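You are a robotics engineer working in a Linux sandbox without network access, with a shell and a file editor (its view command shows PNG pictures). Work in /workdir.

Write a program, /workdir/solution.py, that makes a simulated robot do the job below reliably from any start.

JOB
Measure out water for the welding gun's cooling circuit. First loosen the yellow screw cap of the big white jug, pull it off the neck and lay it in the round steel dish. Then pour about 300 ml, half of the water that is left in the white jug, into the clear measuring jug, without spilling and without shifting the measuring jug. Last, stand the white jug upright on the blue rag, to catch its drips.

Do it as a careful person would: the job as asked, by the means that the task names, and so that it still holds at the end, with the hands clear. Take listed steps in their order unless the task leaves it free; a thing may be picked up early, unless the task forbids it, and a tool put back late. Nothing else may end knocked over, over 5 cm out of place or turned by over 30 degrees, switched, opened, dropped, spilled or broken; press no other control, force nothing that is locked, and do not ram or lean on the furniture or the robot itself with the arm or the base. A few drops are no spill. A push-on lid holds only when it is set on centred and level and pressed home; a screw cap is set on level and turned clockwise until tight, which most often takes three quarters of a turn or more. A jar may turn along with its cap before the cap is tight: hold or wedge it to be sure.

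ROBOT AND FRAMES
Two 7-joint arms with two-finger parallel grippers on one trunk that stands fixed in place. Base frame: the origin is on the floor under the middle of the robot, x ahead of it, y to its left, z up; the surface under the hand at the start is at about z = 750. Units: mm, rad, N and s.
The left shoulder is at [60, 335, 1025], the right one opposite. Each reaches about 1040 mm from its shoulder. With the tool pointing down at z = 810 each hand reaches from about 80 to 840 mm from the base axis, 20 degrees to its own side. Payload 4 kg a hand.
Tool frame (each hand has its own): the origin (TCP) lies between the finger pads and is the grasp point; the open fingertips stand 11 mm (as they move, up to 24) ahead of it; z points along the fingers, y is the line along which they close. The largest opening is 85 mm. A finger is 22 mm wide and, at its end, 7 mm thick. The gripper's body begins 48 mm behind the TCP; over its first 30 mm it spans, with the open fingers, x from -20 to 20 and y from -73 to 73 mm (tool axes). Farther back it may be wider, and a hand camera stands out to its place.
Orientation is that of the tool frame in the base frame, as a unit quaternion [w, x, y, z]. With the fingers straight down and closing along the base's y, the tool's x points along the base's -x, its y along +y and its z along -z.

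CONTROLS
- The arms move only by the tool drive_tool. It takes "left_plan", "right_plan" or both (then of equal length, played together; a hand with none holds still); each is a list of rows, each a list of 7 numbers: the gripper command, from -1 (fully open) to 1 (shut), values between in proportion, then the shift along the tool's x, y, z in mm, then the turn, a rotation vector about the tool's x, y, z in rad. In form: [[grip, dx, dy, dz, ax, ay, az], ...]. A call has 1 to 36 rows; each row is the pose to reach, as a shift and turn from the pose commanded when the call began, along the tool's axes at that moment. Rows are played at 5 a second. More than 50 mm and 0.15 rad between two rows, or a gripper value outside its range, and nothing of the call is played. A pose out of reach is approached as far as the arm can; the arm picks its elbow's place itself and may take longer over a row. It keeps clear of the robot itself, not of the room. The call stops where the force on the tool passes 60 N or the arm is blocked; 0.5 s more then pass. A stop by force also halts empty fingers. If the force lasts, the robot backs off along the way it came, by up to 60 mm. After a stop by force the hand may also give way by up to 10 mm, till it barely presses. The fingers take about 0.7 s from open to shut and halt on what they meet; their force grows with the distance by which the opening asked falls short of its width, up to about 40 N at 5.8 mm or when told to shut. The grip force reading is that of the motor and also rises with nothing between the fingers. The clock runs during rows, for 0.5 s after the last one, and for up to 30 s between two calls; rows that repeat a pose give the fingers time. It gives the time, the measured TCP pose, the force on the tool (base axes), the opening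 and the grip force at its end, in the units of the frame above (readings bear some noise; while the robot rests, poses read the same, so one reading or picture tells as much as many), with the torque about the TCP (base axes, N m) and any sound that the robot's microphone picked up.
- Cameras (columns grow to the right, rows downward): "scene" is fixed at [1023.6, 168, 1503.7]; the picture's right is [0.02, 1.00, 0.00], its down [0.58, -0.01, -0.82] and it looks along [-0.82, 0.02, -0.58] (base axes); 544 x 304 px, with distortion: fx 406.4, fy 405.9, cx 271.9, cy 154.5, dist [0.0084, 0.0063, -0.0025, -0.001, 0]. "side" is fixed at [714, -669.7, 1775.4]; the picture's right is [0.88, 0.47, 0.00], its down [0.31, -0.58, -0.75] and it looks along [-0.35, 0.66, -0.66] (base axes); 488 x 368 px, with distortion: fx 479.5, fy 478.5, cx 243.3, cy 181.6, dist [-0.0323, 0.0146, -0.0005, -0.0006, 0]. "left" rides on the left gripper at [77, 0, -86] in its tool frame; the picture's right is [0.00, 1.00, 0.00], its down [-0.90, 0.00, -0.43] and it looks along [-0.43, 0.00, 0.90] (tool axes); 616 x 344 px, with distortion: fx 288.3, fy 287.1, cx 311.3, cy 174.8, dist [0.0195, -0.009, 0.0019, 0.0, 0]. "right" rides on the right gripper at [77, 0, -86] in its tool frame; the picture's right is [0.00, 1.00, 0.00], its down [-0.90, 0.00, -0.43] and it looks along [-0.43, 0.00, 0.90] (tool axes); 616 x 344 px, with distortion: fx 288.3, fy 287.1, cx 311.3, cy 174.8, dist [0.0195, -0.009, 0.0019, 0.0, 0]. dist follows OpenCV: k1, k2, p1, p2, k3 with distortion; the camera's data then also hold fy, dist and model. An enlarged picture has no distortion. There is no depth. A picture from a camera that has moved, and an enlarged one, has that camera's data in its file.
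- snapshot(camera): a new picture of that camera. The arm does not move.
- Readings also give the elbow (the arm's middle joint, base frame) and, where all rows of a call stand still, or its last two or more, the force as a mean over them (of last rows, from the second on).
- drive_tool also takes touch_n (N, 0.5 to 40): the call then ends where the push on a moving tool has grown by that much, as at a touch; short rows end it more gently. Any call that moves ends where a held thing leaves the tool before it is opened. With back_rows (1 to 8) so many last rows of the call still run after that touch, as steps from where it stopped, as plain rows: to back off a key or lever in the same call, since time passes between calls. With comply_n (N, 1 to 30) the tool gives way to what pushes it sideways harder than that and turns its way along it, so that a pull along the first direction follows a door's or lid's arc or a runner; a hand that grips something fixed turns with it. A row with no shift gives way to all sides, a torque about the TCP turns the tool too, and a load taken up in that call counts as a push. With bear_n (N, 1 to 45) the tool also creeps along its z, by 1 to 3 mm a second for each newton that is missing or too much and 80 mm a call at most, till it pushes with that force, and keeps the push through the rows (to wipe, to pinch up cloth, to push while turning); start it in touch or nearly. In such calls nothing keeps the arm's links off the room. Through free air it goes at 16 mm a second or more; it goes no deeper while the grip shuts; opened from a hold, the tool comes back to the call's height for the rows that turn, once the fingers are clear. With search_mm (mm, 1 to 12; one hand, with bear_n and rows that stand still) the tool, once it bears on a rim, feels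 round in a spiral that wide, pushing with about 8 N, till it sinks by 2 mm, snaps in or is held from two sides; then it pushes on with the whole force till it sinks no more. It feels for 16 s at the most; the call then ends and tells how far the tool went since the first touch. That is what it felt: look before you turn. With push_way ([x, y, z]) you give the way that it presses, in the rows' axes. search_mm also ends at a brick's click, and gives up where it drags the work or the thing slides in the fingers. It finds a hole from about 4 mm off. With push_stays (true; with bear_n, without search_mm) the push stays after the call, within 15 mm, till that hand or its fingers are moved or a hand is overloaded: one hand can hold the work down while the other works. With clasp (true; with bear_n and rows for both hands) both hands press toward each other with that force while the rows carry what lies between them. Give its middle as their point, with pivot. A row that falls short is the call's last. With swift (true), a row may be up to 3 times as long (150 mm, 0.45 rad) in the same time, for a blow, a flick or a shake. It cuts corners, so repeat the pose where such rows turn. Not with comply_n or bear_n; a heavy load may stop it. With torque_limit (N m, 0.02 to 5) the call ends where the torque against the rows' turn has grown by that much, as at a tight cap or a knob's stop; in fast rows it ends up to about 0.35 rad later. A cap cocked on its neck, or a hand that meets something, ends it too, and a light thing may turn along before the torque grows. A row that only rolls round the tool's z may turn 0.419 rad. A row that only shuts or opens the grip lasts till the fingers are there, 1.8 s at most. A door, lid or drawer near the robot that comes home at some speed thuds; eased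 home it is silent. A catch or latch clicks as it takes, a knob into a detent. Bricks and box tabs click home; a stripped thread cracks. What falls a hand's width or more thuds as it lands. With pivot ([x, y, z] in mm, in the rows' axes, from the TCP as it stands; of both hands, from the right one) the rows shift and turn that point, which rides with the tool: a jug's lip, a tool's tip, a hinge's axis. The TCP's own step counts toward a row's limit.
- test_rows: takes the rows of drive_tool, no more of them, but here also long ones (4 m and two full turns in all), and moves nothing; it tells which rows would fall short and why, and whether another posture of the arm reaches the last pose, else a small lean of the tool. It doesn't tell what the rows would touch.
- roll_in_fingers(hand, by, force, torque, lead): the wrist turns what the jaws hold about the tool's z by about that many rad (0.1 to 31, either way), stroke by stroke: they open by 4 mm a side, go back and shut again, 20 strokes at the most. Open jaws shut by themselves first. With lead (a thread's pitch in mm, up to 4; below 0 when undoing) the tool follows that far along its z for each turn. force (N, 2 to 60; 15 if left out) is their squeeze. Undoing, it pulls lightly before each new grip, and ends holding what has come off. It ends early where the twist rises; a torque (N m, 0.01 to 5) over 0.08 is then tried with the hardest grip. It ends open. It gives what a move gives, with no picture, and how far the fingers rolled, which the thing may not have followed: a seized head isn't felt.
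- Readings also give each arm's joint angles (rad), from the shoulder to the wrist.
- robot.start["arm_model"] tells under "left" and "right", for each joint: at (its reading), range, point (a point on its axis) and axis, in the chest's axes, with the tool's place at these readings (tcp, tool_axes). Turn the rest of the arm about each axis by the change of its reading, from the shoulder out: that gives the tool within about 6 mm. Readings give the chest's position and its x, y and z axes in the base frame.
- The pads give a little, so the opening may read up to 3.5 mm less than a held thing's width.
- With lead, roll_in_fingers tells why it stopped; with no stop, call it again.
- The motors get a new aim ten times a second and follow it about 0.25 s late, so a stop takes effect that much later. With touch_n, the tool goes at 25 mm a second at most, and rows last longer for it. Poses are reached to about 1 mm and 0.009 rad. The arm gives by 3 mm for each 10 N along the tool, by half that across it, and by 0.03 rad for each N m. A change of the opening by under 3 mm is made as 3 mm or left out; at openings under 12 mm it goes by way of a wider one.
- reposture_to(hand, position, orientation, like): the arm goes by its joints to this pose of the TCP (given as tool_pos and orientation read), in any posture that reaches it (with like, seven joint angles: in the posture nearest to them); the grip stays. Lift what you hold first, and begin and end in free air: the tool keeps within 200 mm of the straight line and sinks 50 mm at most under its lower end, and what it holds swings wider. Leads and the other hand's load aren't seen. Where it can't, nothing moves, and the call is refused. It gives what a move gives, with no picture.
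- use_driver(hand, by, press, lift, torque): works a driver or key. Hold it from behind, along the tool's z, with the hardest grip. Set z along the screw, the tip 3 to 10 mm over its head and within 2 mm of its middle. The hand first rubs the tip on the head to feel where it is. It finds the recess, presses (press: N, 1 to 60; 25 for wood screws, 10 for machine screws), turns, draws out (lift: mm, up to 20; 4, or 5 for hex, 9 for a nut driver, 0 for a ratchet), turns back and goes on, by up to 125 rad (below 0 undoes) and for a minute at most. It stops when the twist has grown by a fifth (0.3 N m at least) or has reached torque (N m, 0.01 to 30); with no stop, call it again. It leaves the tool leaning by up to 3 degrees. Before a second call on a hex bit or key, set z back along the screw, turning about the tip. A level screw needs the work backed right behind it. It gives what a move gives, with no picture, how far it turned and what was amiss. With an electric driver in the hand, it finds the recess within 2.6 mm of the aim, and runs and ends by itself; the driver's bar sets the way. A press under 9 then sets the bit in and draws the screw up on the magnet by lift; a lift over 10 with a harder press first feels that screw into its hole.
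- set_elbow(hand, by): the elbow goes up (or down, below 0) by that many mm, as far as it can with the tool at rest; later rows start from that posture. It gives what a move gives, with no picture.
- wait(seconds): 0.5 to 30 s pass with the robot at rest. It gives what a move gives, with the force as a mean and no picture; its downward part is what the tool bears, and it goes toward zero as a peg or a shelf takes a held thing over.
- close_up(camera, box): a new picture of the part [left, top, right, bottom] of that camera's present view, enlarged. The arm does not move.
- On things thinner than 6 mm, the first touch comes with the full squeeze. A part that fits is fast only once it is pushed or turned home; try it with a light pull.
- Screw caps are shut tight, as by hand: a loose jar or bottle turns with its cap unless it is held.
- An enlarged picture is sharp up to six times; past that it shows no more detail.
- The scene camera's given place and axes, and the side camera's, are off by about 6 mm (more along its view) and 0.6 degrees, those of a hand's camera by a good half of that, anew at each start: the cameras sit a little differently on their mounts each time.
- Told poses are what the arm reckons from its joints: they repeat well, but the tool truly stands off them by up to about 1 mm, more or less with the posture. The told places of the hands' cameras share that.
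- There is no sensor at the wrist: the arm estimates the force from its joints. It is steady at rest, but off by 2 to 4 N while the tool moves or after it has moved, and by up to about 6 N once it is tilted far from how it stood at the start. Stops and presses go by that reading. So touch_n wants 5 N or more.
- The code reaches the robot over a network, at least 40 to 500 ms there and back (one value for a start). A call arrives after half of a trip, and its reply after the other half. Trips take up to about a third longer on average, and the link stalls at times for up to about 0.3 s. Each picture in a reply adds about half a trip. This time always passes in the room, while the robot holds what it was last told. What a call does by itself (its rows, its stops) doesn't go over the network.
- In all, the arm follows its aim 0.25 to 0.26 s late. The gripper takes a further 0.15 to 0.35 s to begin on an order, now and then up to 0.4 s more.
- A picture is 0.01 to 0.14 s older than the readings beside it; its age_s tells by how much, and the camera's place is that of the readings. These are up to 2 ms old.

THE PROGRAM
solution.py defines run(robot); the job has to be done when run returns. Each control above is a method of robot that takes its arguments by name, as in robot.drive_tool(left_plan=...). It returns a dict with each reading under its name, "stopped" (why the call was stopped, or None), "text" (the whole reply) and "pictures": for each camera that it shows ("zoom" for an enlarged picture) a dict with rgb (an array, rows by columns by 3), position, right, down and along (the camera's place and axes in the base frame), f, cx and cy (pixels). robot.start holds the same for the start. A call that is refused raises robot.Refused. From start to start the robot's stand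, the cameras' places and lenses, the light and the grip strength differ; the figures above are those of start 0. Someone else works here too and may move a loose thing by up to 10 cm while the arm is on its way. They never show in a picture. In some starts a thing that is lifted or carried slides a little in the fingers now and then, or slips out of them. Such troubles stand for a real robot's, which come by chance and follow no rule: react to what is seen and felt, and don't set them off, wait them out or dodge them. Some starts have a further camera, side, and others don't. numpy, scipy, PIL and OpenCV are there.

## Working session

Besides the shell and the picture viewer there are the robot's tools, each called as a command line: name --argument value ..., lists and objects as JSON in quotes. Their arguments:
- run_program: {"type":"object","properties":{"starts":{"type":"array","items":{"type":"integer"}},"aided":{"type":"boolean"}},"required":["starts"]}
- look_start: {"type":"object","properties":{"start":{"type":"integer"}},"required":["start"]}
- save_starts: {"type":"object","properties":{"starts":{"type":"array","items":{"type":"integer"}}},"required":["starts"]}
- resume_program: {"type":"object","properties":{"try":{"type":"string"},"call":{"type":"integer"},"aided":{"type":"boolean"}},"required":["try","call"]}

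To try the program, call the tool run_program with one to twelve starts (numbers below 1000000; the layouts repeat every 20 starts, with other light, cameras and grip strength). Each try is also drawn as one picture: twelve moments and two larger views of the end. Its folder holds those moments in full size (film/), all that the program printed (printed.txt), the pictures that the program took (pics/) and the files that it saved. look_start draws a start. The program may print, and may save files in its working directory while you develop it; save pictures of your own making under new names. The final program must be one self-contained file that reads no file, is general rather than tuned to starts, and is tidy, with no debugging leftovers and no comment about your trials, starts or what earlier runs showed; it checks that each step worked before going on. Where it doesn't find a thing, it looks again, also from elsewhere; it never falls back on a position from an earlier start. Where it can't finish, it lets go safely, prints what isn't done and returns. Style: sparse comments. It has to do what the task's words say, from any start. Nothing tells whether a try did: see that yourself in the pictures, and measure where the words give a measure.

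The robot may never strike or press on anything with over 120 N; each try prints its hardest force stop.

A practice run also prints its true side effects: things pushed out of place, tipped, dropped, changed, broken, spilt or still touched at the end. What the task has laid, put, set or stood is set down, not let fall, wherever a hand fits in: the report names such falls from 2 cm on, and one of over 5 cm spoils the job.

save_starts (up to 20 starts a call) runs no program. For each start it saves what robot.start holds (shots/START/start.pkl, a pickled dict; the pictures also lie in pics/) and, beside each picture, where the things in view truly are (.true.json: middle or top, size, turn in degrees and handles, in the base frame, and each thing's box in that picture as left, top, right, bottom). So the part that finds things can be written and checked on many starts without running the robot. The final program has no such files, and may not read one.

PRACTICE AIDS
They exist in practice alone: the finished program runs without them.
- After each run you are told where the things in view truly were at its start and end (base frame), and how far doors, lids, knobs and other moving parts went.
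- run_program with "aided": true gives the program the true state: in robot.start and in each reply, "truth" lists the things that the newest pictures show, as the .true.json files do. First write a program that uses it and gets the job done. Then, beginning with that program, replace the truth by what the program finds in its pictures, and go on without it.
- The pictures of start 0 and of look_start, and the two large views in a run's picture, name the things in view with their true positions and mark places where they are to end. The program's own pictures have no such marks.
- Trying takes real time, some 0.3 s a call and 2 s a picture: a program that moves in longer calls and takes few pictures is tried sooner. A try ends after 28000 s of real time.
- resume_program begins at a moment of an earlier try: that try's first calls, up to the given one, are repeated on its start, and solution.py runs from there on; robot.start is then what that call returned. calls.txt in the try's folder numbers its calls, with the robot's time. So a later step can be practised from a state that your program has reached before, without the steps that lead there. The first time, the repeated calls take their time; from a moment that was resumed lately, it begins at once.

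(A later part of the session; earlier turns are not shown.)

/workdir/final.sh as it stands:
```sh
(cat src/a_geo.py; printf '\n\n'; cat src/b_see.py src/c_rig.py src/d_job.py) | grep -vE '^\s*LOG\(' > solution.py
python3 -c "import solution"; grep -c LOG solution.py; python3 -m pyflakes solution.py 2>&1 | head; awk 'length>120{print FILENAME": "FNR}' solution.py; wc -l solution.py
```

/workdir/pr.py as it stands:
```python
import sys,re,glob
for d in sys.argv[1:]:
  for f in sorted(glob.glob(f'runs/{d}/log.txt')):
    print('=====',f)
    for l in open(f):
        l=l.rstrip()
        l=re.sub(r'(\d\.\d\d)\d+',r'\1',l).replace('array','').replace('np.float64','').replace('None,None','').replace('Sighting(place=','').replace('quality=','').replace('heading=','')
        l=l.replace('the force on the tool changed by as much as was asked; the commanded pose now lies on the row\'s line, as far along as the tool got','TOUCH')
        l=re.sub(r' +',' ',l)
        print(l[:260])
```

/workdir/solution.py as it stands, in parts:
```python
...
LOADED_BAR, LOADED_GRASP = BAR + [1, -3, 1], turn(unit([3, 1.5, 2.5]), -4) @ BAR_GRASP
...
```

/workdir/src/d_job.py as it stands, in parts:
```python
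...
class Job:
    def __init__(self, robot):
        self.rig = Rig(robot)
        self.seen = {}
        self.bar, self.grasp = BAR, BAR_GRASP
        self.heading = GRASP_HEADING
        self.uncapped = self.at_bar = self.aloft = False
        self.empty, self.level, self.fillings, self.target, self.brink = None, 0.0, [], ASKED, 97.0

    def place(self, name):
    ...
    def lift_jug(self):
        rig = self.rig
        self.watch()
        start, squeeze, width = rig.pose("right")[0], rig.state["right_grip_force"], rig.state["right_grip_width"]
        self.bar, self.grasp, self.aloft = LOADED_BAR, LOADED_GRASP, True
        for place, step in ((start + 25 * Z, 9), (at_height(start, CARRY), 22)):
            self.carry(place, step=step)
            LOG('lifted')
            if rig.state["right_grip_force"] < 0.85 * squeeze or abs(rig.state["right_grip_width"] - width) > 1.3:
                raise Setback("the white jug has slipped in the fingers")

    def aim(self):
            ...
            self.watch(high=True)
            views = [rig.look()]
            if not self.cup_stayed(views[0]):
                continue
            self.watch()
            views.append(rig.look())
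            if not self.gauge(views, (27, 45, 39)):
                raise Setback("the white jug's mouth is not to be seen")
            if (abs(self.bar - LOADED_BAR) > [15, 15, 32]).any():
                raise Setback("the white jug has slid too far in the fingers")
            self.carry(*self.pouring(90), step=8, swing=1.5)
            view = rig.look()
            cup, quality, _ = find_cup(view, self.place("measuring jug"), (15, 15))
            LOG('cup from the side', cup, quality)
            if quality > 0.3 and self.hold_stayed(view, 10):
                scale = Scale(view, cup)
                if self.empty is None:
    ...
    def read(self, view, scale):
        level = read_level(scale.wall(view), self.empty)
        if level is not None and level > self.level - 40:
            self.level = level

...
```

```bash
cd /workdir && python3 pr.py '042_start*' | sed 's/| w.*//' | awk '/=====/{f=0;print} /lifted/{f=1} f' | grep -vE "mouth \[[^]]*\] 0|arrived|before|spot|strips|level 0 |floor|after" | sed 's/(mouth \[[^]]*\]//' | cut -c1-130 | awk '/ T /{n++; if(n%5)next} {print}'
```

```text
===== runs/042_start20/log.txt
137.2 lifted 
140.5 lifted 
 T 156.7 deion[563, 335, 1007]-20.0,74  in hand [ -6. 17. 232.] err [ -6. 15. -21.] [-10. -5. 4.] rot [-7. -4. 6.])
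156.7 over cup [0.67, 0.83, -0.78, 1.27, -1.27, -0.64, -0.07] 
163.7 gauge [ -2.7 17.7 -18.7] 0.70 bar [-71.2 -5.2 181.5] 
163.7 gauge [-1. -0.7 -1.3] 0.81 bar [-70.1 -5.2 182.7] 
167.7 cup from the side [425. 435. 750.] 0.51 
 T 172.3 deion[545, 352, 1007]150.0,99  in hand [ -8. 18. 233.] err [-4. 0. -0.] [-4. -3. -1.] rot [-7. -5. 6.])
 T 183.0 deion[541, 356, 1010]141.0,104  in hand [ -9. 24. 233.] err [-4. 6. 1.] [-7. -3. 1.] rot [-10. -5. 8.])
190.0 tilt 113.5 kept 365 level 37 rate 9.8 target 300 missing 252 rim 0.36 [] 
 T 191.2 deion[535, 362, 1015]142.0,111  in hand [ -9. 24. 234.] err [-5. 6. 1.] [-7. -3. 0.] rot [-10. -5. 8.])
191.2 tilt 114.9 kept 336 level 62 rate 19.9 target 300 missing 215 rim 0.35 [] 
192.5 tilt 115.9 kept 306 level 106 rate 28.7 target 300 missing 160 rim 0.34 [] 
194.3 tilt 118.0 kept 275 level 162 rate 29.7 target 300 missing 99 rim 0.36 [] 
195.5 tilt 119.8 kept 238 level 192 rate 30.3 target 300 missing 68 rim 0.36 [] 
196.7 tilt 122.6 kept 204 level 215 rate 26.2 target 300 missing 51 rim 0.34 [] 
 T 197.8 deion[524, 369, 1026]142.0,121  in hand [ -9. 21. 234.] err [-5. 3. 1.] [-6. -3. 0.] rot [-9. -5. 8.])
197.8 tilt 124.9 kept 178 level 268 rate 28.9 target 300 missing -1 rim 0.34 [] 
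200.2 poured 306.25 of 300.0 
211.8 upright 
 T 213.0 deion[416, -79, 1109]-7.0,9  in hand [ -5. -7. 234.] err [ -5. -25. -1.] [ 8. -2. -3.] rot [ 4. -4. 5.])
230.0 gauge [-8. 7.7 0. ] 0.99 bar [-63.8 -5.6 183.3] 
230.0 gauge [0. 0.7 0. ] 0.99 bar [-63.9 -5.6 183.3] 
 stop drive_tool 235.5 stopped in row 15 (right hand): TOUCH
235.5 down [409.7 -87.3 757.4] 
 T 237.5 deion[401, -64, 888]-1.0,0
Done, with about 306 ml in the measuring jug.
===== runs/042_start2028/log.txt
131.1 lifted 
134.2 lifted 
 T 149.4 deion[546, 321, 1007]6.0,76  in hand [ -5. 15. 230.] err [ -5. 13. -23.] [-7. -4. 6.] rot [-4. -3. 8.])
149.4 over cup [0.47, 0.78, -0.82, 1.41, -1.19, -0.27, 0.00] 
155.9 gauge [ 0. 27.3 -40. ] 0.59 bar [-76. -9.6 202.8] 
155.9 gauge [-1.7 -4.3 8.7] 0.69 bar [-73.7 -9.8 193.9] 
Setback: the white jug has slid too far in the fingers
155.9 SETBACK pour 
 T 166.8 deion[408, 88, 1113]-25.0,9  in hand [ -4. 14. 228.] err [ -4. -13. 4.] [9. 2. 4.] rot [ 3. 0. 13.])
166.8 upright 
 stop drive_tool 174.7 stopped in row 19 (right hand): TOUCH
174.7 down [397.2 101.4 749.5] 
 stop drive_tool 179.8 stopped in row 3 (right hand): TOUCH
 T 182.8 deion[398, 69, 884]-36.0,0
206.9 bar 
221.7 lifted 
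224.8 lifted 
 T 235.7 deion[532, 187, 1047]-10.0,71  in hand [ -6. 16. 232.] err [ -6. 14. -22.] [-7. -3. 5.] rot [-4. -2. 7.])
241.1 over cup [0.48, 0.78, -0.81, 1.42, -1.17, -0.27, -0.03] 
248.8 gauge [ 2. 24.7 -33.3] 0.68 bar [-77.5 -7.7 196.5] 
248.8 gauge [-7. -4. 12.3] 0.80 bar [-69.8 -7.8 183.8] 
252.9 cup from the side [383.3 380.3 750. ] 0.49 
 T 255.0 deion[519, 337, 1007]141.0,98  in hand [ -9. 23. 233.] err [-4. 0. 1.] [-3. -1. 2.] rot [-7. -4. 11.])
 T 260.8 deion[516, 337, 1011]147.0,103  in hand [ -9. 26. 232.] err [-3. 3. -0.] [-4. -1. 3.] rot [-8. -4. 11.])
 T 269.8 deion[512, 340, 1015]151.0,108  in hand [ -9. 26. 232.] err [-3. 3. -0.] [-4. -1. 3.] rot [-9. -4. 11.])
271.9 tilt 110.8 kept 432 level 24 rate 7.2 target 300 missing 268 rim 0.24 [] 
272.8 tilt 111.6 kept 405 level 41 rate 14.6 target 300 missing 244 rim 0.26 [] 
273.9 tilt 112.9 kept 379 level 77 rate 24.5 target 300 missing 196 rim 0.27 [] 
274.9 tilt 113.7 kept 352 level 94 rate 24.5 target 300 missing 180 rim 0.24 [] 
 T 276.8 deion[505, 342, 1016]154.0,114  in hand [ -9. 25. 233.] err [-3. 2. 0.] [-3. -1. 3.] rot [-8. -4. 11.])
276.8 tilt 115.3 kept 326 level 151 rate 26.9 target 300 missing 115 rim 0.25 [] 
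277.8 tilt 116.6 kept 292 level 174 rate 25.8 target 300 missing 94 rim 0.24 [] 
 T 286.2 deion[523, 335, 1006]83.0,90  in hand [ -9. 14. 234.] err [-5. -9. 1.] [ 2. -2. 0.] rot [-3. -4. 9.])
286.2 gauge [-1.7 2.7 -0.3] 0.77 bar [-68.7 -7.8 184.4] 
286.2 gauge [0. 0. 0.] 0.78 bar [-68.7 -7.8 184.4] 
289.0 cup from the side [381.3 382. 750. ] 0.41 
291.4 tilt 102.3 kept 826 level 216 rate 0.0 target 300 missing 84 rim 0.39 [] 
292.3 tilt 102.8 kept 800 level 216 rate 0.0 target 300 missing 84 rim 0.39 [] 
293.3 tilt 102.8 kept 776 level 216 rate 0.0 target 300 missing 84 rim 0.40 [] 
294.2 tilt 103.7 kept 751 level 215 rate 0.0 target 300 missing 85 rim 0.39 [] 
295.2 tilt 103.8 kept 727 level 216 rate 0.0 target 300 missing 84 rim 0.40 [] 
 T 296.1 deion[516, 339, 1009]152.0,103  in hand [-10. 25. 233.] err [-2. -1. 1.] [-2. -2. 2.] rot [-8. -4. 11.])
296.1 tilt 104.4 kept 702 level 216 rate 0.1 target 300 missing 83 rim 0.39 [] 
297.1 tilt 105.1 kept 678 level 216 rate 0.3 target 300 missing 83 rim 0.38 [] 
298.0 tilt 105.4 kept 653 level 216 rate 0.0 target 300 missing 84 rim 0.40 [] 
299.0 tilt 105.9 kept 628 level 215 rate 0.0 target 300 missing 85 rim 0.40 [] 
300.1 tilt 106.3 kept 603 level 215 rate 0.0 target 300 missing 85 rim 0.38 [] 
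301.2 tilt 106.8 kept 577 level 215 rate 0.0 target 300 missing 85 rim 0.40 [] 
302.2 tilt 107.5 kept 550 level 216 rate 0.3 target 300 missing 83 rim 0.37 [] 
 T 303.2 deion[512, 339, 1011]155.0,107  in hand [ -9. 26. 233.] err [-2. -0. 1.] [-3. -1. 2.] rot [-9. -4. 11.])
303.2 tilt 108.2 kept 522 level 215 rate 0.1 target 300 missing 84 rim 0.38 [] 
304.1 tilt 109.1 kept 495 level 215 rate 0.0 target 300 missing 85 rim 0.38 [] 
305.1 tilt 109.9 kept 470 level 215 rate 0.0 target 300 missing 85 rim 0.37 [] 
306.0 tilt 110.3 kept 445 level 215 rate 0.0 target 300 missing 85 rim 0.39 [] 
307.1 tilt 111.0 kept 420 level 215 rate 0.0 target 300 missing 85 rim 0.38 [] 
308.1 tilt 112.0 kept 394 level 216 rate 0.5 target 300 missing 83 rim 0.38 [] 
 T 309.1 deion[507, 341, 1017]155.0,112  in hand [-10. 26. 233.] err [-2. -0. 1.] [-3. -1. 1.] rot [-8. -4. 11.])
309.1 tilt 113.4 kept 368 level 215 rate 0.2 target 300 missing 84 rim 0.38 [] 
310.0 tilt 114.1 kept 342 level 215 rate 0.2 target 300 missing 84 rim 0.38 [] 
311.0 tilt 115.9 kept 316 level 230 rate 4.4 target 300 missing 65 rim 0.35 [] 
311.9 tilt 116.6 kept 291 level 234 rate 7.6 target 300 missing 58 rim 0.36 [] 
 T 312.9 deion[502, 344, 1020]156.0,117  in hand [ -9. 26. 233.] err [-2. 0. 1.] [-3. -1. 2.] rot [-9. -4. 11.])
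312.9 tilt 118.0 kept 267 level 243 rate 9.2 target 300 missing 47 rim 0.30 [] 
320.5 gauge [ 1.3 1. -0.7] 0.77 bar [-70.3 -7.8 185.1] 
320.5 gauge [ 0.3 0. -0.7] 0.77 bar [-70.6 -7.8 185.8] 
322.5 cup from the side [381.3 382.3 750. ] 0.42 
325.1 tilt 103.3 kept 757 level 281 rate 0.0 target 300 missing 19 rim 0.36 [] 
326.1 tilt 103.6 kept 743 level 281 rate 0.0 target 300 missing 19 rim 0.38 [] 
 T 327.0 deion[515, 339, 1011]155.0,103  in hand [-10. 26. 233.] err [-4. -1. 2.] [-2. -1. 1.] rot [-9. -4. 11.])
327.0 tilt 103.9 kept 729 level 281 rate 0.0 target 300 missing 19 rim 0.36 [] 
328.0 tilt 104.2 kept 715 level 281 rate 0.0 target 300 missing 19 rim 0.38 [] 
328.9 tilt 104.7 kept 701 level 280 rate 0.0 target 300 missing 20 rim 0.39 [] 
329.9 tilt 104.6 kept 687 level 280 rate 0.0 target 300 missing 20 rim 0.37 [] 
330.8 tilt 105.3 kept 673 level 281 rate 0.0 target 300 missing 19 rim 0.39 [] 
331.9 tilt 105.3 kept 659 level 281 rate 0.4 target 300 missing 18 rim 0.38 [] 
332.9 tilt 105.8 kept 645 level 282 rate 0.6 target 300 missing 17 rim 0.36 [] 
333.8 tilt 105.8 kept 631 level 280 rate 0.0 target 300 missing 20 rim 0.38 [] 
334.8 tilt 106.1 kept 617 level 280 rate 0.0 target 300 missing 20 rim 0.39 [] 
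335.7 tilt 106.4 kept 603 level 280 rate 0.0 target 300 missing 20 rim 0.38 [] 
336.7 tilt 106.4 kept 589 level 281 rate 0.3 target 300 missing 18 rim 0.37 [] 
 T 337.6 deion[512, 339, 1013]155.0,105  in hand [-10. 25. 232.] err [-4. -2. 2.] [-2. -1. 1.] rot [-8. -4. 11.])
337.6 tilt 106.7 kept 575 level 281 rate 0.4 target 300 missing 18 rim 0.37 [] 
338.6 tilt 107.2 kept 561 level 281 rate 0.3 target 300 missing 18 rim 0.36 [] 
339.6 tilt 107.7 kept 547 level 280 rate 0.0 target 300 missing 20 rim 0.39 [] 
340.5 tilt 108.3 kept 533 level 280 rate 0.0 target 300 missing 20 rim 0.37 [] 
341.5 tilt 108.3 kept 519 level 280 rate 0.0 target 300 missing 20 rim 0.37 [] 
342.5 tilt 108.6 kept 505 level 281 rate 0.3 target 300 missing 18 rim 0.36 [] 
343.4 tilt 109.2 kept 491 level 281 rate 0.4 target 300 missing 18 rim 0.36 [] 
344.3 tilt 109.6 kept 477 level 280 rate 0.0 target 300 missing 20 rim 0.37 [] 
345.3 tilt 109.9 kept 463 level 279 rate 0.0 target 300 missing 21 rim 0.37 [] 
 T 346.2 deion[508, 341, 1016]157.0,109  in hand [-10. 27. 233.] err [-4. 0. 3.] [-3. -1. 1.] rot [-9. -4. 11.])
346.2 tilt 110.2 kept 449 level 280 rate 0.0 target 300 missing 20 rim 0.37 [] 
347.2 tilt 110.6 kept 435 level 280 rate 0.1 target 300 missing 20 rim 0.37 [] 
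348.1 tilt 111.2 kept 421 level 281 rate 0.7 target 300 missing 18 rim 0.36 [] 
349.1 tilt 111.7 kept 407 level 281 rate 0.4 target 300 missing 18 rim 0.35 [] 
350.0 tilt 112.1 kept 393 level 281 rate 0.3 target 300 missing 18 rim 0.38 [] 
351.0 tilt 112.9 kept 379 level 280 rate 0.0 target 300 missing 20 rim 0.37 [] 
351.9 tilt 113.5 kept 365 level 280 rate 0.0 target 300 missing 20 rim 0.36 [] 
 T 352.9 deion[505, 342, 1017]156.0,113  in hand [ -9. 26. 232.] err [-3. -1. 2.] [-2. -1. 1.] rot [-9. -4. 11.])
352.9 tilt 114.1 kept 351 level 279 rate 0.0 target 300 missing 21 rim 0.36 [] 
353.8 tilt 114.4 kept 337 level 281 rate 0.2 target 300 missing 19 rim 0.37 [] 
354.8 tilt 115.1 kept 323 level 280 rate 0.2 target 300 missing 20 rim 0.37 [] 
355.7 tilt 116.1 kept 309 level 281 rate 0.5 target 300 missing 18 rim 0.37 [] 
356.7 tilt 116.4 kept 295 level 296 rate 4.7 target 300 missing -1 rim 0.37 [] 
358.6 poured 294.79 of 300.0 
 T 364.6 deion[387, 263, 1064]11.0,59  in hand [-12. 31. 232.] err [-6. 4. 2.] [-7. -2. 2.] rot [-13. -6. 12.])
369.0 upright 
385.5 gauge [-5. 4.7 0. ] 0.99 bar [-66.5 -8. 186. ] 
385.5 gauge [0. 0.3 0. ] 0.99 bar [-66.6 -8. 186. ] 
 stop drive_tool 391.2 stopped in row 16 (right hand): TOUCH
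 T 391.2 deion[363, -130, 890]0.0,4  in hand [ -8. 15. 234.] err [ 1. -17. 2.] [ 3. -1. -2.] rot [-5. -4. 10.])
391.2 down [ 364.7 -140.4 754.3] 
Done, with about 295 ml in the measuring jug.
===== runs/042_start21/log.txt
144.0 lifted 
147.6 lifted 
 T 154.0 deion[395, 261, 1065]-15.0,63  in hand [ -2. -0. 229.] err [ -3. -3. -23.] [ 0. -1. -2.] rot [3. 0. 0.])
164.6 over cup [0.50, 0.79, -0.77, 1.35, -1.26, -0.33, 0.00] 
172.1 gauge [ -7.7 17.7 -18.3] 0.76 bar [-66.2 -5.7 180.9] 
172.1 gauge [-0.3 0.7 -0.3] 0.85 bar [-66. -5.7 181.3] 
176.6 cup from the side [427. 385.3 750. ] 0.52 
 T 179.2 deion[563, 326, 1003]147.0,96  in hand [-11. 23. 233.] err [-3. 3. -2.] [-5. -3. 1.] rot [-8. -5. 9.])
 T 189.7 deion[558, 327, 1007]150.0,102  in hand [-11. 19. 234.] err [-3. -1. -1.] [-2. -3. 1.] rot [-6. -5. 9.])
 T 200.0 deion[555, 330, 1012]152.0,108  in hand [-11. 23. 233.] err [-2. 3. -1.] [-5. -3. 1.] rot [-8. -5. 9.])
201.5 tilt 112.1 kept 390 level 35 rate 6.5 target 300 missing 256 rim 0.35 [] 
203.9 tilt 114.2 kept 350 level 65 rate 12.9 target 300 missing 215 rim 0.32 [] 
205.5 tilt 115.5 kept 310 level 131 rate 22.0 target 300 missing 135 rim 0.34 [] 
207.2 tilt 118.4 kept 270 level 162 rate 23.6 target 300 missing 100 rim 0.33 [] 
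 T 208.8 deion[544, 334, 1021]152.0,117  in hand [-11. 24. 232.] err [-3. 5. -2.] [-5. -3. 1.] rot [-9. -5. 9.])
208.8 tilt 120.6 kept 230 level 225 rate 31.1 target 300 missing 31 rim 0.33 [] 
210.3 tilt 121.5 kept 215 level 256 rate 27.4 target 300 missing 5 rim 0.33 [] 
211.9 tilt 123.0 kept 201 level 294 rate 27.3 target 300 missing -32 rim 0.35 [] 
214.8 poured 298.95 of 300.0 
 T 222.3 deion[387, 264, 1064]8.0,60  in hand [-11. 28. 234.] err [-2. 8. -0.] [-8. -3. 2.] rot [-12. -5. 11.])
227.2 upright 
248.2 gauge [-2. 7. 0.] 0.98 bar [-65.6 -5.8 181.8] 
248.2 gauge [-0.3 0.7 0. ] 0.98 bar [-65.4 -5.8 181.8] 
 stop drive_tool 254.2 stopped in row 16 (right hand): TOUCH
 T 254.2 deion[407, -127, 890]0.0,4  in hand [ -7. 12. 235.] err [ 1. -16. -1.] [ 3. -1. -3.] rot [-4. -4. 9.])
254.2 down [ 410.9 -136.5 756.9] 
Done, with about 299 ml in the measuring jug.
```

```bash
cd /workdir && python3 - <<'E'
p='src/d_job.py'; s=open(p).read()
s=s.replace('''            if (abs(self.bar - LOADED_BAR) > [15, 15, 32]).any():''','''            # A jug that keeps sliding down to the top of its handle is poured from as it hangs.
            if (abs(self.bar - LOADED_BAR) > [15, 15, 15 if self.lifts < 3 else 35]).any():''')
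s=s.replace('''        self.uncapped = self.at_bar = self.aloft = False
''','''        self.uncapped = self.at_bar = self.aloft = False
        self.lifts = 0
''')
s=s.replace('''        self.bar, self.grasp, self.aloft = LOADED_BAR, LOADED_GRASP, True
''','''        self.bar, self.grasp, self.aloft = LOADED_BAR, LOADED_GRASP, True
        self.lifts += 1
''')
open(p,'w').write(s)
E
sh final.sh; cp -r src src_v5; sed -n 105,330p solution.py
```

```text
0
python3.13: No module named pyflakes
919 solution.py
        self.centre = np.array([picture["cx"], picture["cy"]], float)
        self.dist = np.array(picture.get("dist", np.zeros(5)), float)
        rgb = cv2.GaussianBlur(np.asarray(picture["rgb"], np.float32), (0, 0), 0.8) + 4
        r, g, b = cv2.split(rgb)
        self.light = rgb.mean(2)
        self.red = (r - g) / (r + g)
        self.blue = (b - r) / (b + r)
        self.yellow = ((g - b) / (g + b) > 0.3) & (self.red < 0.25) & (self.red > 0) & (r > 60)
        slope = (cv2.Sobel(rgb, -1, 1, 0) + 1j * cv2.Sobel(rgb, -1, 0, 1)) / 8
        twice = (slope ** 2).mean(2)
        real, imag, power = (cv2.GaussianBlur(m, (0, 0), 1.0) for m in
                             (twice.real.copy(), twice.imag.copy(), (abs(slope) ** 2).mean(2)))
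        self.edge = (real + 1j * imag) / (power + 1 + 2 * np.percentile(power, 25))

    def pixel(self, points):
        d = (points - self.place) @ self.axes.T
        xy = np.clip(d[..., :2] / np.maximum(d[..., 2:], 1), -2, 2)
        x, y = xy[..., 0], xy[..., 1]
        k1, k2, p1, p2, k3 = self.dist
        s = x * x + y * y
        radial = 1 + s * (k1 + s * (k2 + s * k3))
        xy = np.stack([x * radial + 2 * p1 * x * y + p2 * (s + 2 * x * x),
                       y * radial + 2 * p2 * x * y + p1 * (s + 2 * y * y)], -1)
        return xy * self.focal + self.centre

    def ground(self, pixels, height):
        """Where these pixels' rays meet the plane at this height over the bench."""
        xy = ((np.reshape(pixels, (-1, 2)) - self.centre) / self.focal)[:, None]
        xy = cv2.undistortPoints(xy, np.eye(3), self.dist)[:, 0]
        rays = np.column_stack([xy, np.ones(len(xy))]) @ self.axes
        return self.place + rays * (BENCH + height - self.place[2]) / np.minimum(rays[:, 2:], -1e-3)

    def sample(self, image, points, outside=0.0):
        uv = self.pixel(points)
        return map_coordinates(image, [uv[..., 1], uv[..., 0]], order=1, cval=outside)

    def ring(self, centres, radius, axes=np.eye(3), count=48):
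        """How well edges follow a circle about each centre, from -1 to 1."""
        out = toward(np.arange(count) * 360 / count) @ axes.T
        points = centres[:, None] + radius * out
        way = (self.pixel(points + np.cross(axes[:, 2], out)) - self.pixel(points)) @ [1, 1j]
        return -(self.sample(self.edge, points) * np.exp(-2j * np.angle(way))).real.mean(1)

    def paleness(self, centres, radius):
        """How much less red a disc about each centre is than the bench round it."""
        out = toward(np.arange(0, 360, 30))
        inner, outer = (self.sample(self.red, centres[:, None] + k * radius * out, 0.15) for k in (0.8, 1.3))
        return np.percentile(outer, 70, axis=1) - np.percentile(inner, 70, axis=1)


def search(score, centre, reach, step):
    """Best place and its score on a grid about centre, refined twice."""
    reach = np.array(reach, float)
    for _ in range(3):
        lines = [np.arange(-(r // step), r // step + 1) * step for r in reach]
        grid = centre + np.stack(np.meshgrid(*lines), -1).reshape(-1, 3)
        scores = np.concatenate([score(part) for part in np.array_split(grid, len(grid) // 4000 + 1)])
        centre = grid[scores.argmax()]
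        reach, step = np.where(reach > 0, 1.01 * step, 0), step / 3
    return centre, float(scores.max())


def find_caps(view, height):
    """Yellow blobs that have the cap's size and shape if their middle is at this height."""
    mask = cv2.morphologyEx(view.yellow.astype(np.uint8), cv2.MORPH_OPEN, np.ones((3, 3)))
    found = []
    for outline in cv2.findContours(mask, cv2.RETR_EXTERNAL, cv2.CHAIN_APPROX_NONE)[0]:
        if len(outline) < 20:
            continue
        hull = cv2.convexHull(view.ground(outline.astype(float), height)[:, :2].astype(np.float32))
        moments, sides = cv2.moments(hull), sorted(cv2.minAreaRect(hull)[1])
        if not 0.8 * CAP_WIDTH < sides[0] < 1.2 * CAP_WIDTH:
            continue
        place = at_height(np.array([moments["m10"], moments["m01"]]) / moments["m00"], height)
        length = CAP_WIDTH + CAP_HEIGHT * apart(place, view.place) / (view.place[2] - place[2])
        if sides[1] < 1.2 * length and moments["m00"] < 0.92 * sides[0] * sides[1]:
            found.append((abs(sides[0] - CAP_WIDTH) + abs(sides[1] - length) / 2, place))
    return [place for _, place in sorted(found, key=lambda f: f[0])]


def jug_parts():
    """Convex pieces of the white jug, as points in its frame."""
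    out = toward(np.arange(0, 360, 22.5) + 11)

    def slab(back, front, half, height):
        corners = np.where(out > 0, [front - 21, half - 21, 0], [back + 21, 21 - half, 0])
        return corners + 21 * out + height * Z

    bar = [[BAR[0], 0, height] + BAR_WIDTH / 2 * out for height in (120, 198)]
    link = [-62, 0, 215] + BAR_WIDTH / 2 * out
    return [np.vstack(part) for part in (
        [slab(-85, 85, 59, 3), slab(-85, 85, 59, 118)],
        [slab(-26, 85, 59, 118), slab(-26, 85, 59, 195), slab(-26, 72, 51, 213), slab(-21, 21, 21, 240)],
        [*bar, link], [link, slab(-21, 21, 21, 228)])]


def find_heading(views, base):
    """The heading whose outline best covers the white of the jug, and the share that it covers."""
    headings, parts = np.arange(0, 360, 1.5), jug_parts()
    gain, area = np.zeros((2, len(headings)))
    for view in views:
        white = np.nanmedian(view.sample(view.red, base + 190 * Z + 40 * toward(headings), np.nan))
        vote = np.clip((0.07 - abs(view.red - min(0.08, np.nan_to_num(white)))) / 0.03, -1, 1)
        vote[view.yellow | (view.light < 60) & (vote > 0)] = 0
        for i, heading in enumerate(headings):
            mask = np.zeros(vote.shape, np.uint8)
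            for part in parts:
                outline = view.pixel(base + part @ jug_axes(heading).T)
                cv2.fillConvexPoly(mask, cv2.convexHull(np.round(16 * outline).astype(np.int32)), 1, shift=4)
            votes = vote[mask > 0]
            gain[i] += votes.sum() / np.sqrt(vote.size)
            area[i] += abs(votes).sum() / np.sqrt(vote.size)
    best = gain.argmax()
    return headings[best], gain[best] / max(area[best], 1e-6)


def mouth_score(view, centres, axes, arc=175):
    """How well the open neck, dark inside and white outside, fits these centres, on the arc opposite the lip."""
    out = toward(np.arange(180 - arc, 181 + arc, 10)) @ axes.T
    far = out @ (centres.mean(0) - view.place) > 0
    middles = centres[:, None] - NECK_LENGTH * far[:, None] * axes[:, 2]
    core, inner, outer = (view.sample(view.light, middles + (MOUTH_RADIUS + gap) * out, 1.0) for gap in (-9, -2, 2))
    grey = abs(view.sample(view.red, middles + (MOUTH_RADIUS - 6) * out, 1.0)) < 0.1
    dark, white = np.maximum(core, inner), np.minimum(outer / view.light.mean(), 1)
    return np.tanh(10 * (outer - dark) / (outer + dark)).mean(1) * grey.mean(1) * white.mean(1)


def jug_under(view, tops):
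    """The standing white jug, if one of these places is its top."""
    found = [Sighting(None, -1.0)]
    for top in tops:
        heading, quality = find_heading([view], at_height(top, 0))
        found.append(Sighting(at_height(top, 0), quality, heading))
    return max(found, key=lambda sighting: sighting.quality)


def within(places, near, reach):
    return [place for place in places if (abs(place[:2] - near[:2]) < reach).all()]


def find_capped_jug(view, near, reach):
    return jug_under(view, within(find_caps(view, CAP_MIDDLE), near, reach))


def find_open_jug(view, near, reach):
    top, quality = search(lambda places: mouth_score(view, places, np.eye(3)),
                          at_height(near, JUG_TOP + 2), [*reach, 0], 3.0)
    return jug_under(view, [top] if quality > 0.6 else [])


def find_loose_cap(view, near, reach):
    caps = within(find_caps(view, CAP_HEIGHT / 2), near, np.add(reach, CAP_ROLL))
    return Sighting(caps[0], 1.0) if caps else Sighting(None, -1.0)


def find_dish(view, near, reach):
    def score(places):
        rim = places + DISH_RIM * Z
        return view.ring(rim, DISH_RADIUS) * np.clip(view.paleness(rim, DISH_RADIUS) / 0.12, 0, 1)

    return Sighting(*search(score, at_height(near, 0), [*reach, 0], 5.0))


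def find_cup(view, near, reach):
    """The clear measuring jug, by the circles of its rim and floor."""
    def score(places):
        rim = places + CUP_RIM * Z
        circles = view.ring(rim, CUP_RADIUS) + view.ring(places + CUP_FLOOR * Z, CUP_FLOOR_RADIUS)
        return circles / 2 * np.clip((0.16 - view.paleness(rim, CUP_RADIUS)) / 0.06, 0, 1)

    return Sighting(*search(score, at_height(near, 0), [*reach, 0], 3.0))


def find_rag(view, near, reach):
    """The rag's middle and turn: a square with blue inside and none round it."""
    blue = np.clip((view.blue - 0.15) / 0.1, 0, 1)
    bench = np.clip((view.red - 0.08) / 0.04, 0, 1) * ~view.yellow
    vote = blue - bench
    line = np.linspace(-1, 1, 8)
    square = np.array([[a, b, 0] for a in line for b in line])
    border = square[abs(square).max(1) == 1]
    inside = np.vstack([square * (RAG_HALF - 20), border * (RAG_HALF - 4), border * (RAG_HALF - 11)])
    outside = np.vstack([border * (RAG_HALF + 4), border * (RAG_HALF + 11)])
    fits = []
    for yaw in range(-45, 45, 5):
        def score(places):
            votes = view.sample(vote, places[:, None] + inside @ turn(Z, yaw).T)
            spill = view.sample(blue, places[:, None] + outside @ turn(Z, yaw).T)
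            return (votes.sum(1) - spill.sum(1)) / len(inside)

        fits.append(Sighting(*search(score, at_height(near, RAG_TOP), [*reach, 0], 15.0), yaw))
    return max(fits, key=lambda fit: fit.quality)


class Scale:
    """The measuring jug as it shows in pictures taken from one place."""

    def __init__(self, view, cup):
        self.floor = search(lambda places: view.ring(places + CUP_FLOOR * Z, CUP_FLOOR_RADIUS), cup, (6, 6, 0), 1.5)[0]
        self.rim = cup[None] + CUP_RIM * Z
        self.sharpness = view.ring(self.rim, CUP_RADIUS)[0]

    def in_place(self, view):
        return view.ring(self.rim, CUP_RADIUS)[0] > 0.4 * self.sharpness

    def wall(self, view):
        """The redness of the bench as seen through four strips of the far wall, by height."""
        strips = np.array([-36, -12, 12, 36])[:, None] + np.arange(-11, 12, 1.5)
        out = toward(bearing(self.floor - view.place) + strips)
        radii = np.interp(WALL_HEIGHTS, [CUP_FLOOR, CUP_RIM], [CUP_FLOOR_RADIUS, CUP_RADIUS - 1])
        return view.sample(view.red, self.floor + np.multiply.outer(radii, out) + WALL_HEIGHTS[:, None, None, None] * Z)


def read_level(wall, empty):
    """The water in ml, by how high it pales the wall; None if no waterline is plain."""
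    weight = np.clip(empty - 0.05, 0, 0.1)
    paler = (weight * np.clip(1 - wall / np.maximum(empty, 0.05), -0.2, 1.2)).sum(2) / (weight.sum(2) + 0.05)
    steps = np.array([np.convolve(strip, np.repeat([-1, 0, 1], [14, 3, 14]) / 14, "valid") for strip in paler.T])
    heights = WALL_HEIGHTS[steps.argmax(1) + 15][steps.max(1) > 0.16]
    agreeing = heights[(abs(heights[:, None] - heights) < 6).sum(1) > 1]
    return float(np.interp(np.median(agreeing), *CUP_SCALE)) if len(agreeing) >= 3 else None


def shares(length, eased):
    """Shares of a way that is so many rows long at top speed."""
    k = np.linspace(0, 1, int(length * (np.pi / 2 if eased else 1)) + 2)[1:]
```

run_program --starts '[10001,20502,31003,41504,52005,62506]'

```text
start 10001: the program ran to its end; ended at 245 s after 119 calls; force stops 0; side effects: none; picture: runs/043_start10001/film.png
truly, at the start (base frame, mm): deionised water jug middle [450.0, 100.0, 884.0], turned -90.0 degrees; measuring jug middle [445.0, 380.0, 822.0], turned 0.0 degrees; shop rag middle [413.0, -142.0, 753.0], its own corners [[316.0, -48.0, 753.0], [317.0, -233.0, 753.0], [503.0, -233.0, 755.0], [503.0, -48.0, 753.0]], 100% lying open; lid middle [450.0, 100.0, 1010.0], turned -90.0 degrees; marker pen middle [568.0, -140.0, 759.0], turned -95.0 degrees; reinforcing bracket middle [610.0, 42.0, 775.0], turned -83.0 degrees; worn electrode cap middle [630.0, -35.0, 761.0], turned -90.0 degrees; worn electrode cap middle [630.0, -125.0, 761.0], turned -90.0 degrees; worn electrode cap middle [650.0, -80.0, 761.0], turned -90.0 degrees; reinforcing bracket middle [606.0, 114.0, 775.0], turned -88.0 degrees
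truly, at the end (base frame, mm): deionised water jug middle [407.0, -132.0, 888.0], turned -3.0 degrees; measuring jug middle [445.0, 380.0, 822.0], turned 0.0 degrees; shop rag middle [412.0, -143.0, 753.0], its own corners [[316.0, -48.0, 753.0], [317.0, -234.0, 753.0], [503.0, -234.0, 755.0], [502.0, -49.0, 753.0]], 100% lying open; marker pen middle [568.0, -140.0, 759.0], turned -95.0 degrees; worn electrode cap middle [630.0, -125.0, 761.0], turned -90.0 degrees; worn electrode cap middle [650.0, -80.0, 761.0], turned -90.0 degrees; clamp switch middle [441.0, -530.0, 839.0], turned to 0.0 degrees (shut 0.0, open 60.0); worn electrode cap middle [630.0, -35.0, 761.0], turned -90.0 degrees; blue reset button middle [355.0, -530.0, 834.0], slid to -0.0 (shut 0.0, open 4.0); reinforcing bracket middle [610.0, 42.0, 775.0], turned -83.0 degrees; weld switch middle [441.0, -605.0, 839.0], turned to 0.0 degrees (shut 0.0, open 60.0); zero count button middle [355.0, -605.0, 834.0], slid to -0.0 (shut 0.0, open 4.0); reinforcing bracket middle [606.0, 114.0, 775.0], turned -88.0 degrees; program dial middle [441.0, -680.0, 839.0], turned to 0.0 degrees (shut 0.0, open 90.0)
truly, parts that move: clamp switch turns from 0 (shut) to 60 (open) degrees: 0 at the start, 0 to 0 on the way, 0 at the end; blue reset button slides from 0 (shut) to 4 (open) mm: -0 at the start, -0 to -0 on the way, -0 at the end; yellow toggle lever turns from 0 (shut) to 60 (open) degrees: -0.1 at the start, -0.1 to -0.1 on the way, -0.1 at the end; green cooling water valve turns from 0 (shut) to 90 (open) degrees: 0 at the start, 0 to 0 on the way, 0 at the end; blue air valve turns from 0 (shut) to 90 (open) degrees: 0 at the start, 0 to 0 on the way, 0 at the end; weld switch turns from 0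 (shut) to 60 (open) degrees: 0 at the start, 0 to 0 on the way, 0 at the end; zero count button slides from 0 (shut) to 4 (open) mm: -0 at the start, -0 to -0 on the way, -0 at the end; program dial turns from 0 (shut) to 90 (open) degrees: 0 at the start, 0 to 0 on the way, 0 at the end
Done, with about 291 ml in the measuring jug.

start 20502: the program ran to its end; ended at 259 s after 119 calls; force stops 0; side effects: none; picture: runs/043_start20502/film.png
truly, at the start (base frame, mm): deionised water jug middle [400.0, 100.0, 884.0], turned -90.0 degrees; measuring jug middle [395.0, 380.0, 822.0], turned 0.0 degrees; shop rag middle [363.0, -142.0, 753.0], its own corners [[266.0, -48.0, 753.0], [267.0, -233.0, 753.0], [453.0, -233.0, 755.0], [453.0, -48.0, 753.0]], 100% lying open; lid middle [400.0, 100.0, 1010.0], turned -90.0 degrees; wire brush middle [525.0, 470.0, 770.0], turned -86.0 degrees; reinforcing bracket middle [556.0, 258.0, 775.0], turned -86.0 degrees; reinforcing bracket middle [560.0, 186.0, 775.0], turned -96.0 degrees; marker pen middle [518.0, -140.0, 759.0], turned -95.0 degrees; blue bracket tray middle [560.0, 150.0, 759.0], turned -90.0 degrees; worn electrode cap middle [580.0, -35.0, 761.0], turned -90.0 degrees; reinforcing bracket middle [560.0, 42.0, 775.0], turned -83.0 degrees; worn electrode cap middle [580.0, -125.0, 761.0], turned -90.0 degrees; reinforcing bracket middle [556.0, 114.0, 775.0], turned -88.0 degrees; worn electrode cap middle [600.0, -80.0, 761.0], turned -90.0 degrees
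truly, at the end (base frame, mm): deionised water jug middle [363.0, -131.0, 888.0], turned 2.0 degrees; measuring jug middle [395.0, 380.0, 822.0], turned 0.0 degrees; shop rag middle [362.0, -142.0, 753.0], its own corners [[266.0, -48.0, 753.0], [267.0, -233.0, 753.0], [452.0, -234.0, 755.0], [452.0, -49.0, 753.0]], 100% lying open; marker pen middle [518.0, -140.0, 759.0], turned -95.0 degrees; worn electrode cap middle [580.0, -125.0, 761.0], turned -90.0 degrees; worn electrode cap middle [600.0, -80.0, 761.0], turned -90.0 degrees; clamp switch middle [391.0, -530.0, 839.0], turned to 0.0 degrees (shut 0.0, open 60.0); worn electrode cap middle [580.0, -35.0, 761.0], turned -90.0 degrees; blue reset button middle [305.0, -530.0, 834.0], slid to -0.0 (shut 0.0, open 4.0); weld switch middle [391.0, -605.0, 839.0], turned to 0.0 degrees (shut 0.0, open 60.0); reinforcing bracket middle [560.0, 42.0, 775.0], turned -83.0 degrees; zero count button middle [305.0, -605.0, 834.0], slid to -0.0 (shut 0.0, open 4.0); reinforcing bracket middle [556.0, 114.0, 775.0], turned -88.0 degrees; program dial middle [391.0, -680.0, 839.0], turned to 0.0 degrees (shut 0.0, open 90.0)
truly, parts that move: clamp switch turns from 0 (shut) to 60 (open) degrees: 0 at the start, 0 to 0 on the way, 0 at the end; blue reset button slides from 0 (shut) to 4 (open) mm: -0 at the start, -0 to -0 on the way, -0 at the end; green cooling water valve turns from 0 (shut) to 90 (open) degrees: 0 at the start, 0 to 0 on the way, 0 at the end; blue air valve turns from 0 (shut) to 90 (open) degrees: 0 at the start, 0 to 0 on the way, 0 at the end; yellow toggle lever turns from 0 (shut) to 60 (open) degrees: -0.1 at the start, -0.1 to -0.1 on the way, -0.1 at the end; weld switch turns from 0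 (shut) to 60 (open) degrees: 0 at the start, 0 to 0 on the way, 0 at the end; zero count button slides from 0 (shut) to 4 (open) mm: -0 at the start, -0 to -0 on the way, -0 at the end; program dial turns from 0 (shut) to 90 (open) degrees: 0 at the start, 0 to 0 on the way, 0 at the end
Done, with about 289 ml in the measuring jug.

start 31003: the program ran to its end; ended at 240 s after 123 calls; force stops 0; side effects: none; picture: runs/043_start31003/film.png
truly, at the start (base frame, mm): deionised water jug middle [450.0, 150.0, 884.0], turned -90.0 degrees; measuring jug middle [445.0, 430.0, 822.0], turned 0.0 degrees; shop rag middle [413.0, -92.0, 753.0], its own corners [[316.0, 2.0, 753.0], [317.0, -183.0, 753.0], [503.0, -183.0, 755.0], [503.0, 2.0, 753.0]], 100% lying open; lid middle [450.0, 150.0, 1010.0], turned -90.0 degrees; marker pen middle [568.0, -90.0, 759.0], turned -95.0 degrees; worn electrode cap middle [630.0, -75.0, 761.0], turned -90.0 degrees; worn electrode cap middle [630.0, 15.0, 761.0], turned -90.0 degrees; worn electrode cap middle [650.0, -30.0, 761.0], turned -90.0 degrees; reinforcing bracket middle [610.0, 92.0, 775.0], turned -83.0 degrees
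truly, at the end (base frame, mm): deionised water jug middle [409.0, -76.0, 888.0], turned -2.0 degrees; measuring jug middle [445.0, 430.0, 822.0], turned 0.0 degrees; shop rag middle [413.0, -92.0, 753.0], its own corners [[316.0, 2.0, 753.0], [317.0, -183.0, 753.0], [503.0, -183.0, 755.0], [503.0, 2.0, 753.0]], 100% lying open; marker pen middle [568.0, -90.0, 759.0], turned -95.0 degrees; worn electrode cap middle [650.0, -30.0, 761.0], turned -90.0 degrees; worn electrode cap middle [630.0, 15.0, 761.0], turned -90.0 degrees; clamp switch middle [441.0, -480.0, 839.0], turned to 0.0 degrees (shut 0.0, open 60.0); blue reset button middle [355.0, -480.0, 834.0], slid to -0.0 (shut 0.0, open 4.0); reinforcing bracket middle [610.0, 92.0, 775.0], turned -83.0 degrees; weld switch middle [441.0, -555.0, 839.0], turned to 0.0 degrees (shut 0.0, open 60.0); zero count button middle [355.0, -555.0, 834.0], slid to -0.0 (shut 0.0, open 4.0); reinforcing bracket middle [606.0, 164.0, 775.0], turned -88.0 degrees; program dial middle [441.0, -630.0, 839.0], turned to 0.0 degrees (shut 0.0, open 90.0)
truly, parts that move: blue reset button slides from 0 (shut) to 4 (open) mm: -0 at the start, -0 to -0 on the way, -0 at the end; green cooling water valve turns from 0 (shut) to 90 (open) degrees: 0 at the start, 0 to 0 on the way, 0 at the end; blue air valve turns from 0 (shut) to 90 (open) degrees: 0 at the start, 0 to 0 on the way, 0 at the end; clamp switch turns from 0 (shut) to 60 (open) degrees: 0 at the start, 0 to 0 on the way, 0 at the end; weld switch turns from 0 (shut) to 60 (open) degrees: 0 at the start, 0 to 0 on the way, 0 at the end; zero count button slides from 0 (shut) to 4 (open) mm: -0 at the start, -0 to -0 on the way, -0 at the end; program dial turns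 from 0 (shut) to 90 (open) degrees: 0 at the start, 0 to 0 on the way, 0 at the end
Done, with about 293 ml in the measuring jug.

start 41504: the program ran to its end; ended at 244 s after 131 calls; force stops 0; side effects: none; picture: runs/043_start41504/film.png
truly, at the start (base frame, mm): deionised water jug middle [450.0, 100.0, 884.0], turned -90.0 degrees; measuring jug middle [445.0, 380.0, 822.0], turned 0.0 degrees; shop rag middle [413.0, -142.0, 753.0], its own corners [[316.0, -48.0, 753.0], [317.0, -233.0, 753.0], [503.0, -233.0, 755.0], [503.0, -48.0, 753.0]], 100% lying open; lid middle [450.0, 100.0, 1010.0], turned -90.0 degrees; marker pen middle [568.0, -140.0, 759.0], turned -95.0 degrees; reinforcing bracket middle [610.0, 42.0, 775.0], turned -83.0 degrees; worn electrode cap middle [630.0, -35.0, 761.0], turned -90.0 degrees
truly, at the end (base frame, mm): deionised water jug middle [414.0, -139.0, 888.0], turned 0.0 degrees; measuring jug middle [445.0, 380.0, 822.0], turned 0.0 degrees; shop rag middle [411.0, -142.0, 753.0], its own corners [[315.0, -48.0, 753.0], [316.0, -233.0, 753.0], [502.0, -233.0, 755.0], [501.0, -48.0, 753.0]], 100% lying open; marker pen middle [568.0, -140.0, 759.0], turned -95.0 degrees; worn electrode cap middle [630.0, -125.0, 761.0], turned -90.0 degrees; worn electrode cap middle [650.0, -80.0, 761.0], turned -90.0 degrees; worn electrode cap middle [630.0, -35.0, 761.0], turned -90.0 degrees; clamp switch middle [441.0, -530.0, 839.0], turned to 0.0 degrees (shut 0.0, open 60.0); blue reset button middle [355.0, -530.0, 834.0], slid to -0.0 (shut 0.0, open 4.0); reinforcing bracket middle [610.0, 42.0, 775.0], turned -83.0 degrees; weld switch middle [441.0, -605.0, 839.0], turned to 0.0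 degrees (shut 0.0, open 60.0); zero count button middle [355.0, -605.0, 834.0], slid to -0.0 (shut 0.0, open 4.0); reinforcing bracket middle [606.0, 114.0, 775.0], turned -88.0 degrees; program dial middle [441.0, -680.0, 839.0], turned to 0.0 degrees (shut 0.0, open 90.0)
truly, parts that move: clamp switch turns from 0 (shut) to 60 (open) degrees: 0 at the start, 0 to 0 on the way, 0 at the end; blue reset button slides from 0 (shut) to 4 (open) mm: -0 at the start, -0 to -0 on the way, -0 at the end; green cooling water valve turns from 0 (shut) to 90 (open) degrees: 0 at the start, 0 to 0 on the way, 0 at the end; blue air valve turns from 0 (shut) to 90 (open) degrees: 0 at the start, 0 to 0 on the way, 0 at the end; weld switch turns from 0 (shut) to 60 (open) degrees: 0 at the start, 0 to 0 on the way, 0 at the end; zero count button slides from 0 (shut) to 4 (open) mm: -0 at the start, -0 to -0 on the way, -0 at the end; program dial turns from 0 (shut) to 90 (open) degrees: 0 at the start, 0 to 0 on the way, 0 at the end
Done, with about 303 ml in the measuring jug.

start 52005: the program ran to its end; ended at 253 s after 119 calls; force stops 0; side effects: none; picture: runs/043_start52005/film.png
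truly, at the start (base frame, mm): deionised water jug middle [400.0, 100.0, 884.0], turned -90.0 degrees; measuring jug middle [395.0, 380.0, 822.0], turned 0.0 degrees; shop rag middle [363.0, -142.0, 753.0], its own corners [[266.0, -48.0, 753.0], [267.0, -233.0, 753.0], [453.0, -233.0, 755.0], [453.0, -48.0, 753.0]], 100% lying open; lid middle [400.0, 100.0, 1010.0], turned -90.0 degrees; marker pen middle [518.0, -140.0, 759.0], turned -95.0 degrees; worn electrode cap middle [580.0, -125.0, 761.0], turned -90.0 degrees; worn electrode cap middle [580.0, -35.0, 761.0], turned -90.0 degrees; worn electrode cap middle [600.0, -80.0, 761.0], turned -90.0 degrees; reinforcing bracket middle [560.0, 42.0, 775.0], turned -83.0 degrees; reinforcing bracket middle [556.0, 114.0, 775.0], turned -88.0 degrees
truly, at the end (base frame, mm): deionised water jug middle [361.0, -132.0, 888.0], turned -4.0 degrees; measuring jug middle [395.0, 380.0, 822.0], turned 0.0 degrees; shop rag middle [363.0, -142.0, 753.0], its own corners [[266.0, -48.0, 753.0], [267.0, -233.0, 753.0], [453.0, -233.0, 755.0], [453.0, -48.0, 753.0]], 100% lying open; marker pen middle [518.0, -140.0, 759.0], turned -95.0 degrees; worn electrode cap middle [580.0, -125.0, 761.0], turned -90.0 degrees; worn electrode cap middle [600.0, -80.0, 761.0], turned -90.0 degrees; clamp switch middle [391.0, -530.0, 839.0], turned to 0.0 degrees (shut 0.0, open 60.0); worn electrode cap middle [580.0, -35.0, 761.0], turned -90.0 degrees; blue reset button middle [305.0, -530.0, 834.0], slid to -0.0 (shut 0.0, open 4.0); reinforcing bracket middle [560.0, 42.0, 775.0], turned -83.0 degrees; weld switch middle [391.0, -605.0, 839.0], turned to 0.0 degrees (shut 0.0, open 60.0); zero count button middle [305.0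, -605.0, 834.0], slid to -0.0 (shut 0.0, open 4.0); reinforcing bracket middle [556.0, 114.0, 775.0], turned -88.0 degrees; program dial middle [391.0, -680.0, 839.0], turned to 0.0 degrees (shut 0.0, open 90.0)
truly, parts that move: clamp switch turns from 0 (shut) to 60 (open) degrees: 0 at the start, 0 to 0 on the way, 0 at the end; blue reset button slides from 0 (shut) to 4 (open) mm: -0 at the start, -0 to -0 on the way, -0 at the end; green cooling water valve turns from 0 (shut) to 90 (open) degrees: 0 at the start, 0 to 0 on the way, 0 at the end; blue air valve turns from 0 (shut) to 90 (open) degrees: 0 at the start, 0 to 0 on the way, 0 at the end; yellow toggle lever turns from 0 (shut) to 60 (open) degrees: -0.1 at the start, -0.1 to -0.1 on the way, -0.1 at the end; weld switch turns from 0 (shut) to 60 (open) degrees: 0 at the start, 0 to 0 on the way, 0 at the end; zero count button slides from 0 (shut) to 4 (open) mm: -0 at the start, -0 to -0 on the way, -0 at the end; program dial turns from 0 (shut) to 90 (open) degrees: 0 at the start, 0 to 0 on the way, 0 at the end
Done, with about 292 ml in the measuring jug.

start 62506: the program ran to its end; ended at 243 s after 119 calls; force stops 0; side effects: none; picture: runs/043_start62506/film.png
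truly, at the start (base frame, mm): deionised water jug middle [450.0, 150.0, 884.0], turned -90.0 degrees; measuring jug middle [445.0, 430.0, 822.0], turned 0.0 degrees; shop rag middle [413.0, -92.0, 753.0], its own corners [[316.0, 2.0, 753.0], [317.0, -183.0, 753.0], [503.0, -183.0, 755.0], [503.0, 2.0, 753.0]], 100% lying open; lid middle [450.0, 150.0, 1010.0], turned -90.0 degrees; marker pen middle [568.0, -90.0, 759.0], turned -95.0 degrees; worn electrode cap middle [630.0, -75.0, 761.0], turned -90.0 degrees; worn electrode cap middle [630.0, 15.0, 761.0], turned -90.0 degrees; worn electrode cap middle [650.0, -30.0, 761.0], turned -90.0 degrees; reinforcing bracket middle [610.0, 92.0, 775.0], turned -83.0 degrees; yellow toggle lever middle [926.0, 66.0, 993.0], turned to -0.1 degrees (shut 0.0, open 60.0); reinforcing bracket middle [606.0, 164.0, 775.0], turned -88.0 degrees; wire brush middle [575.0, 520.0, 770.0], turned -86.0 degrees
truly, at the end (base frame, mm): deionised water jug middle [411.0, -87.0, 888.0], turned 1.0 degrees; measuring jug middle [445.0, 430.0, 822.0], turned 0.0 degrees; shop rag middle [412.0, -92.0, 753.0], its own corners [[316.0, 2.0, 753.0], [317.0, -183.0, 753.0], [503.0, -183.0, 755.0], [502.0, 2.0, 753.0]], 100% lying open; marker pen middle [568.0, -90.0, 759.0], turned -95.0 degrees; worn electrode cap middle [630.0, -75.0, 761.0], turned -90.0 degrees; worn electrode cap middle [650.0, -30.0, 761.0], turned -90.0 degrees; worn electrode cap middle [630.0, 15.0, 761.0], turned -90.0 degrees; clamp switch middle [441.0, -480.0, 839.0], turned to 0.0 degrees (shut 0.0, open 60.0); blue reset button middle [355.0, -480.0, 834.0], slid to -0.0 (shut 0.0, open 4.0); reinforcing bracket middle [610.0, 92.0, 775.0],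 turned -83.0 degrees; weld switch middle [441.0, -555.0, 839.0], turned to 0.0 degrees (shut 0.0, open 60.0); zero count button middle [355.0, -555.0, 834.0], slid to -0.0 (shut 0.0, open 4.0); reinforcing bracket middle [606.0, 164.0, 775.0], turned -88.0 degrees
truly, parts that move: yellow toggle lever turns from 0 (shut) to 60 (open) degrees: -0.1 at the start, -0.1 to -0.1 on the way, -0.1 at the end; clamp switch turns from 0 (shut) to 60 (open) degrees: 0 at the start, 0 to 0 on the way, 0 at the end; blue reset button slides from 0 (shut) to 4 (open) mm: -0 at the start, -0 to -0 on the way, -0 at the end; weld switch turns from 0 (shut) to 60 (open) degrees: 0 at the start, 0 to 0 on the way, 0 at the end; zero count button slides from 0 (shut) to 4 (open) mm: -0 at the start, -0 to -0 on the way, -0 at the end; green cooling water valve turns from 0 (shut) to 90 (open) degrees: 0 at the start, 0 to 0 on the way, 0 at the end; blue air valve turns from 0 (shut) to 90 (open) degrees: 0 at the start, 0 to 0 on the way, 0 at the end
Done, with about 296 ml in the measuring jug.
```

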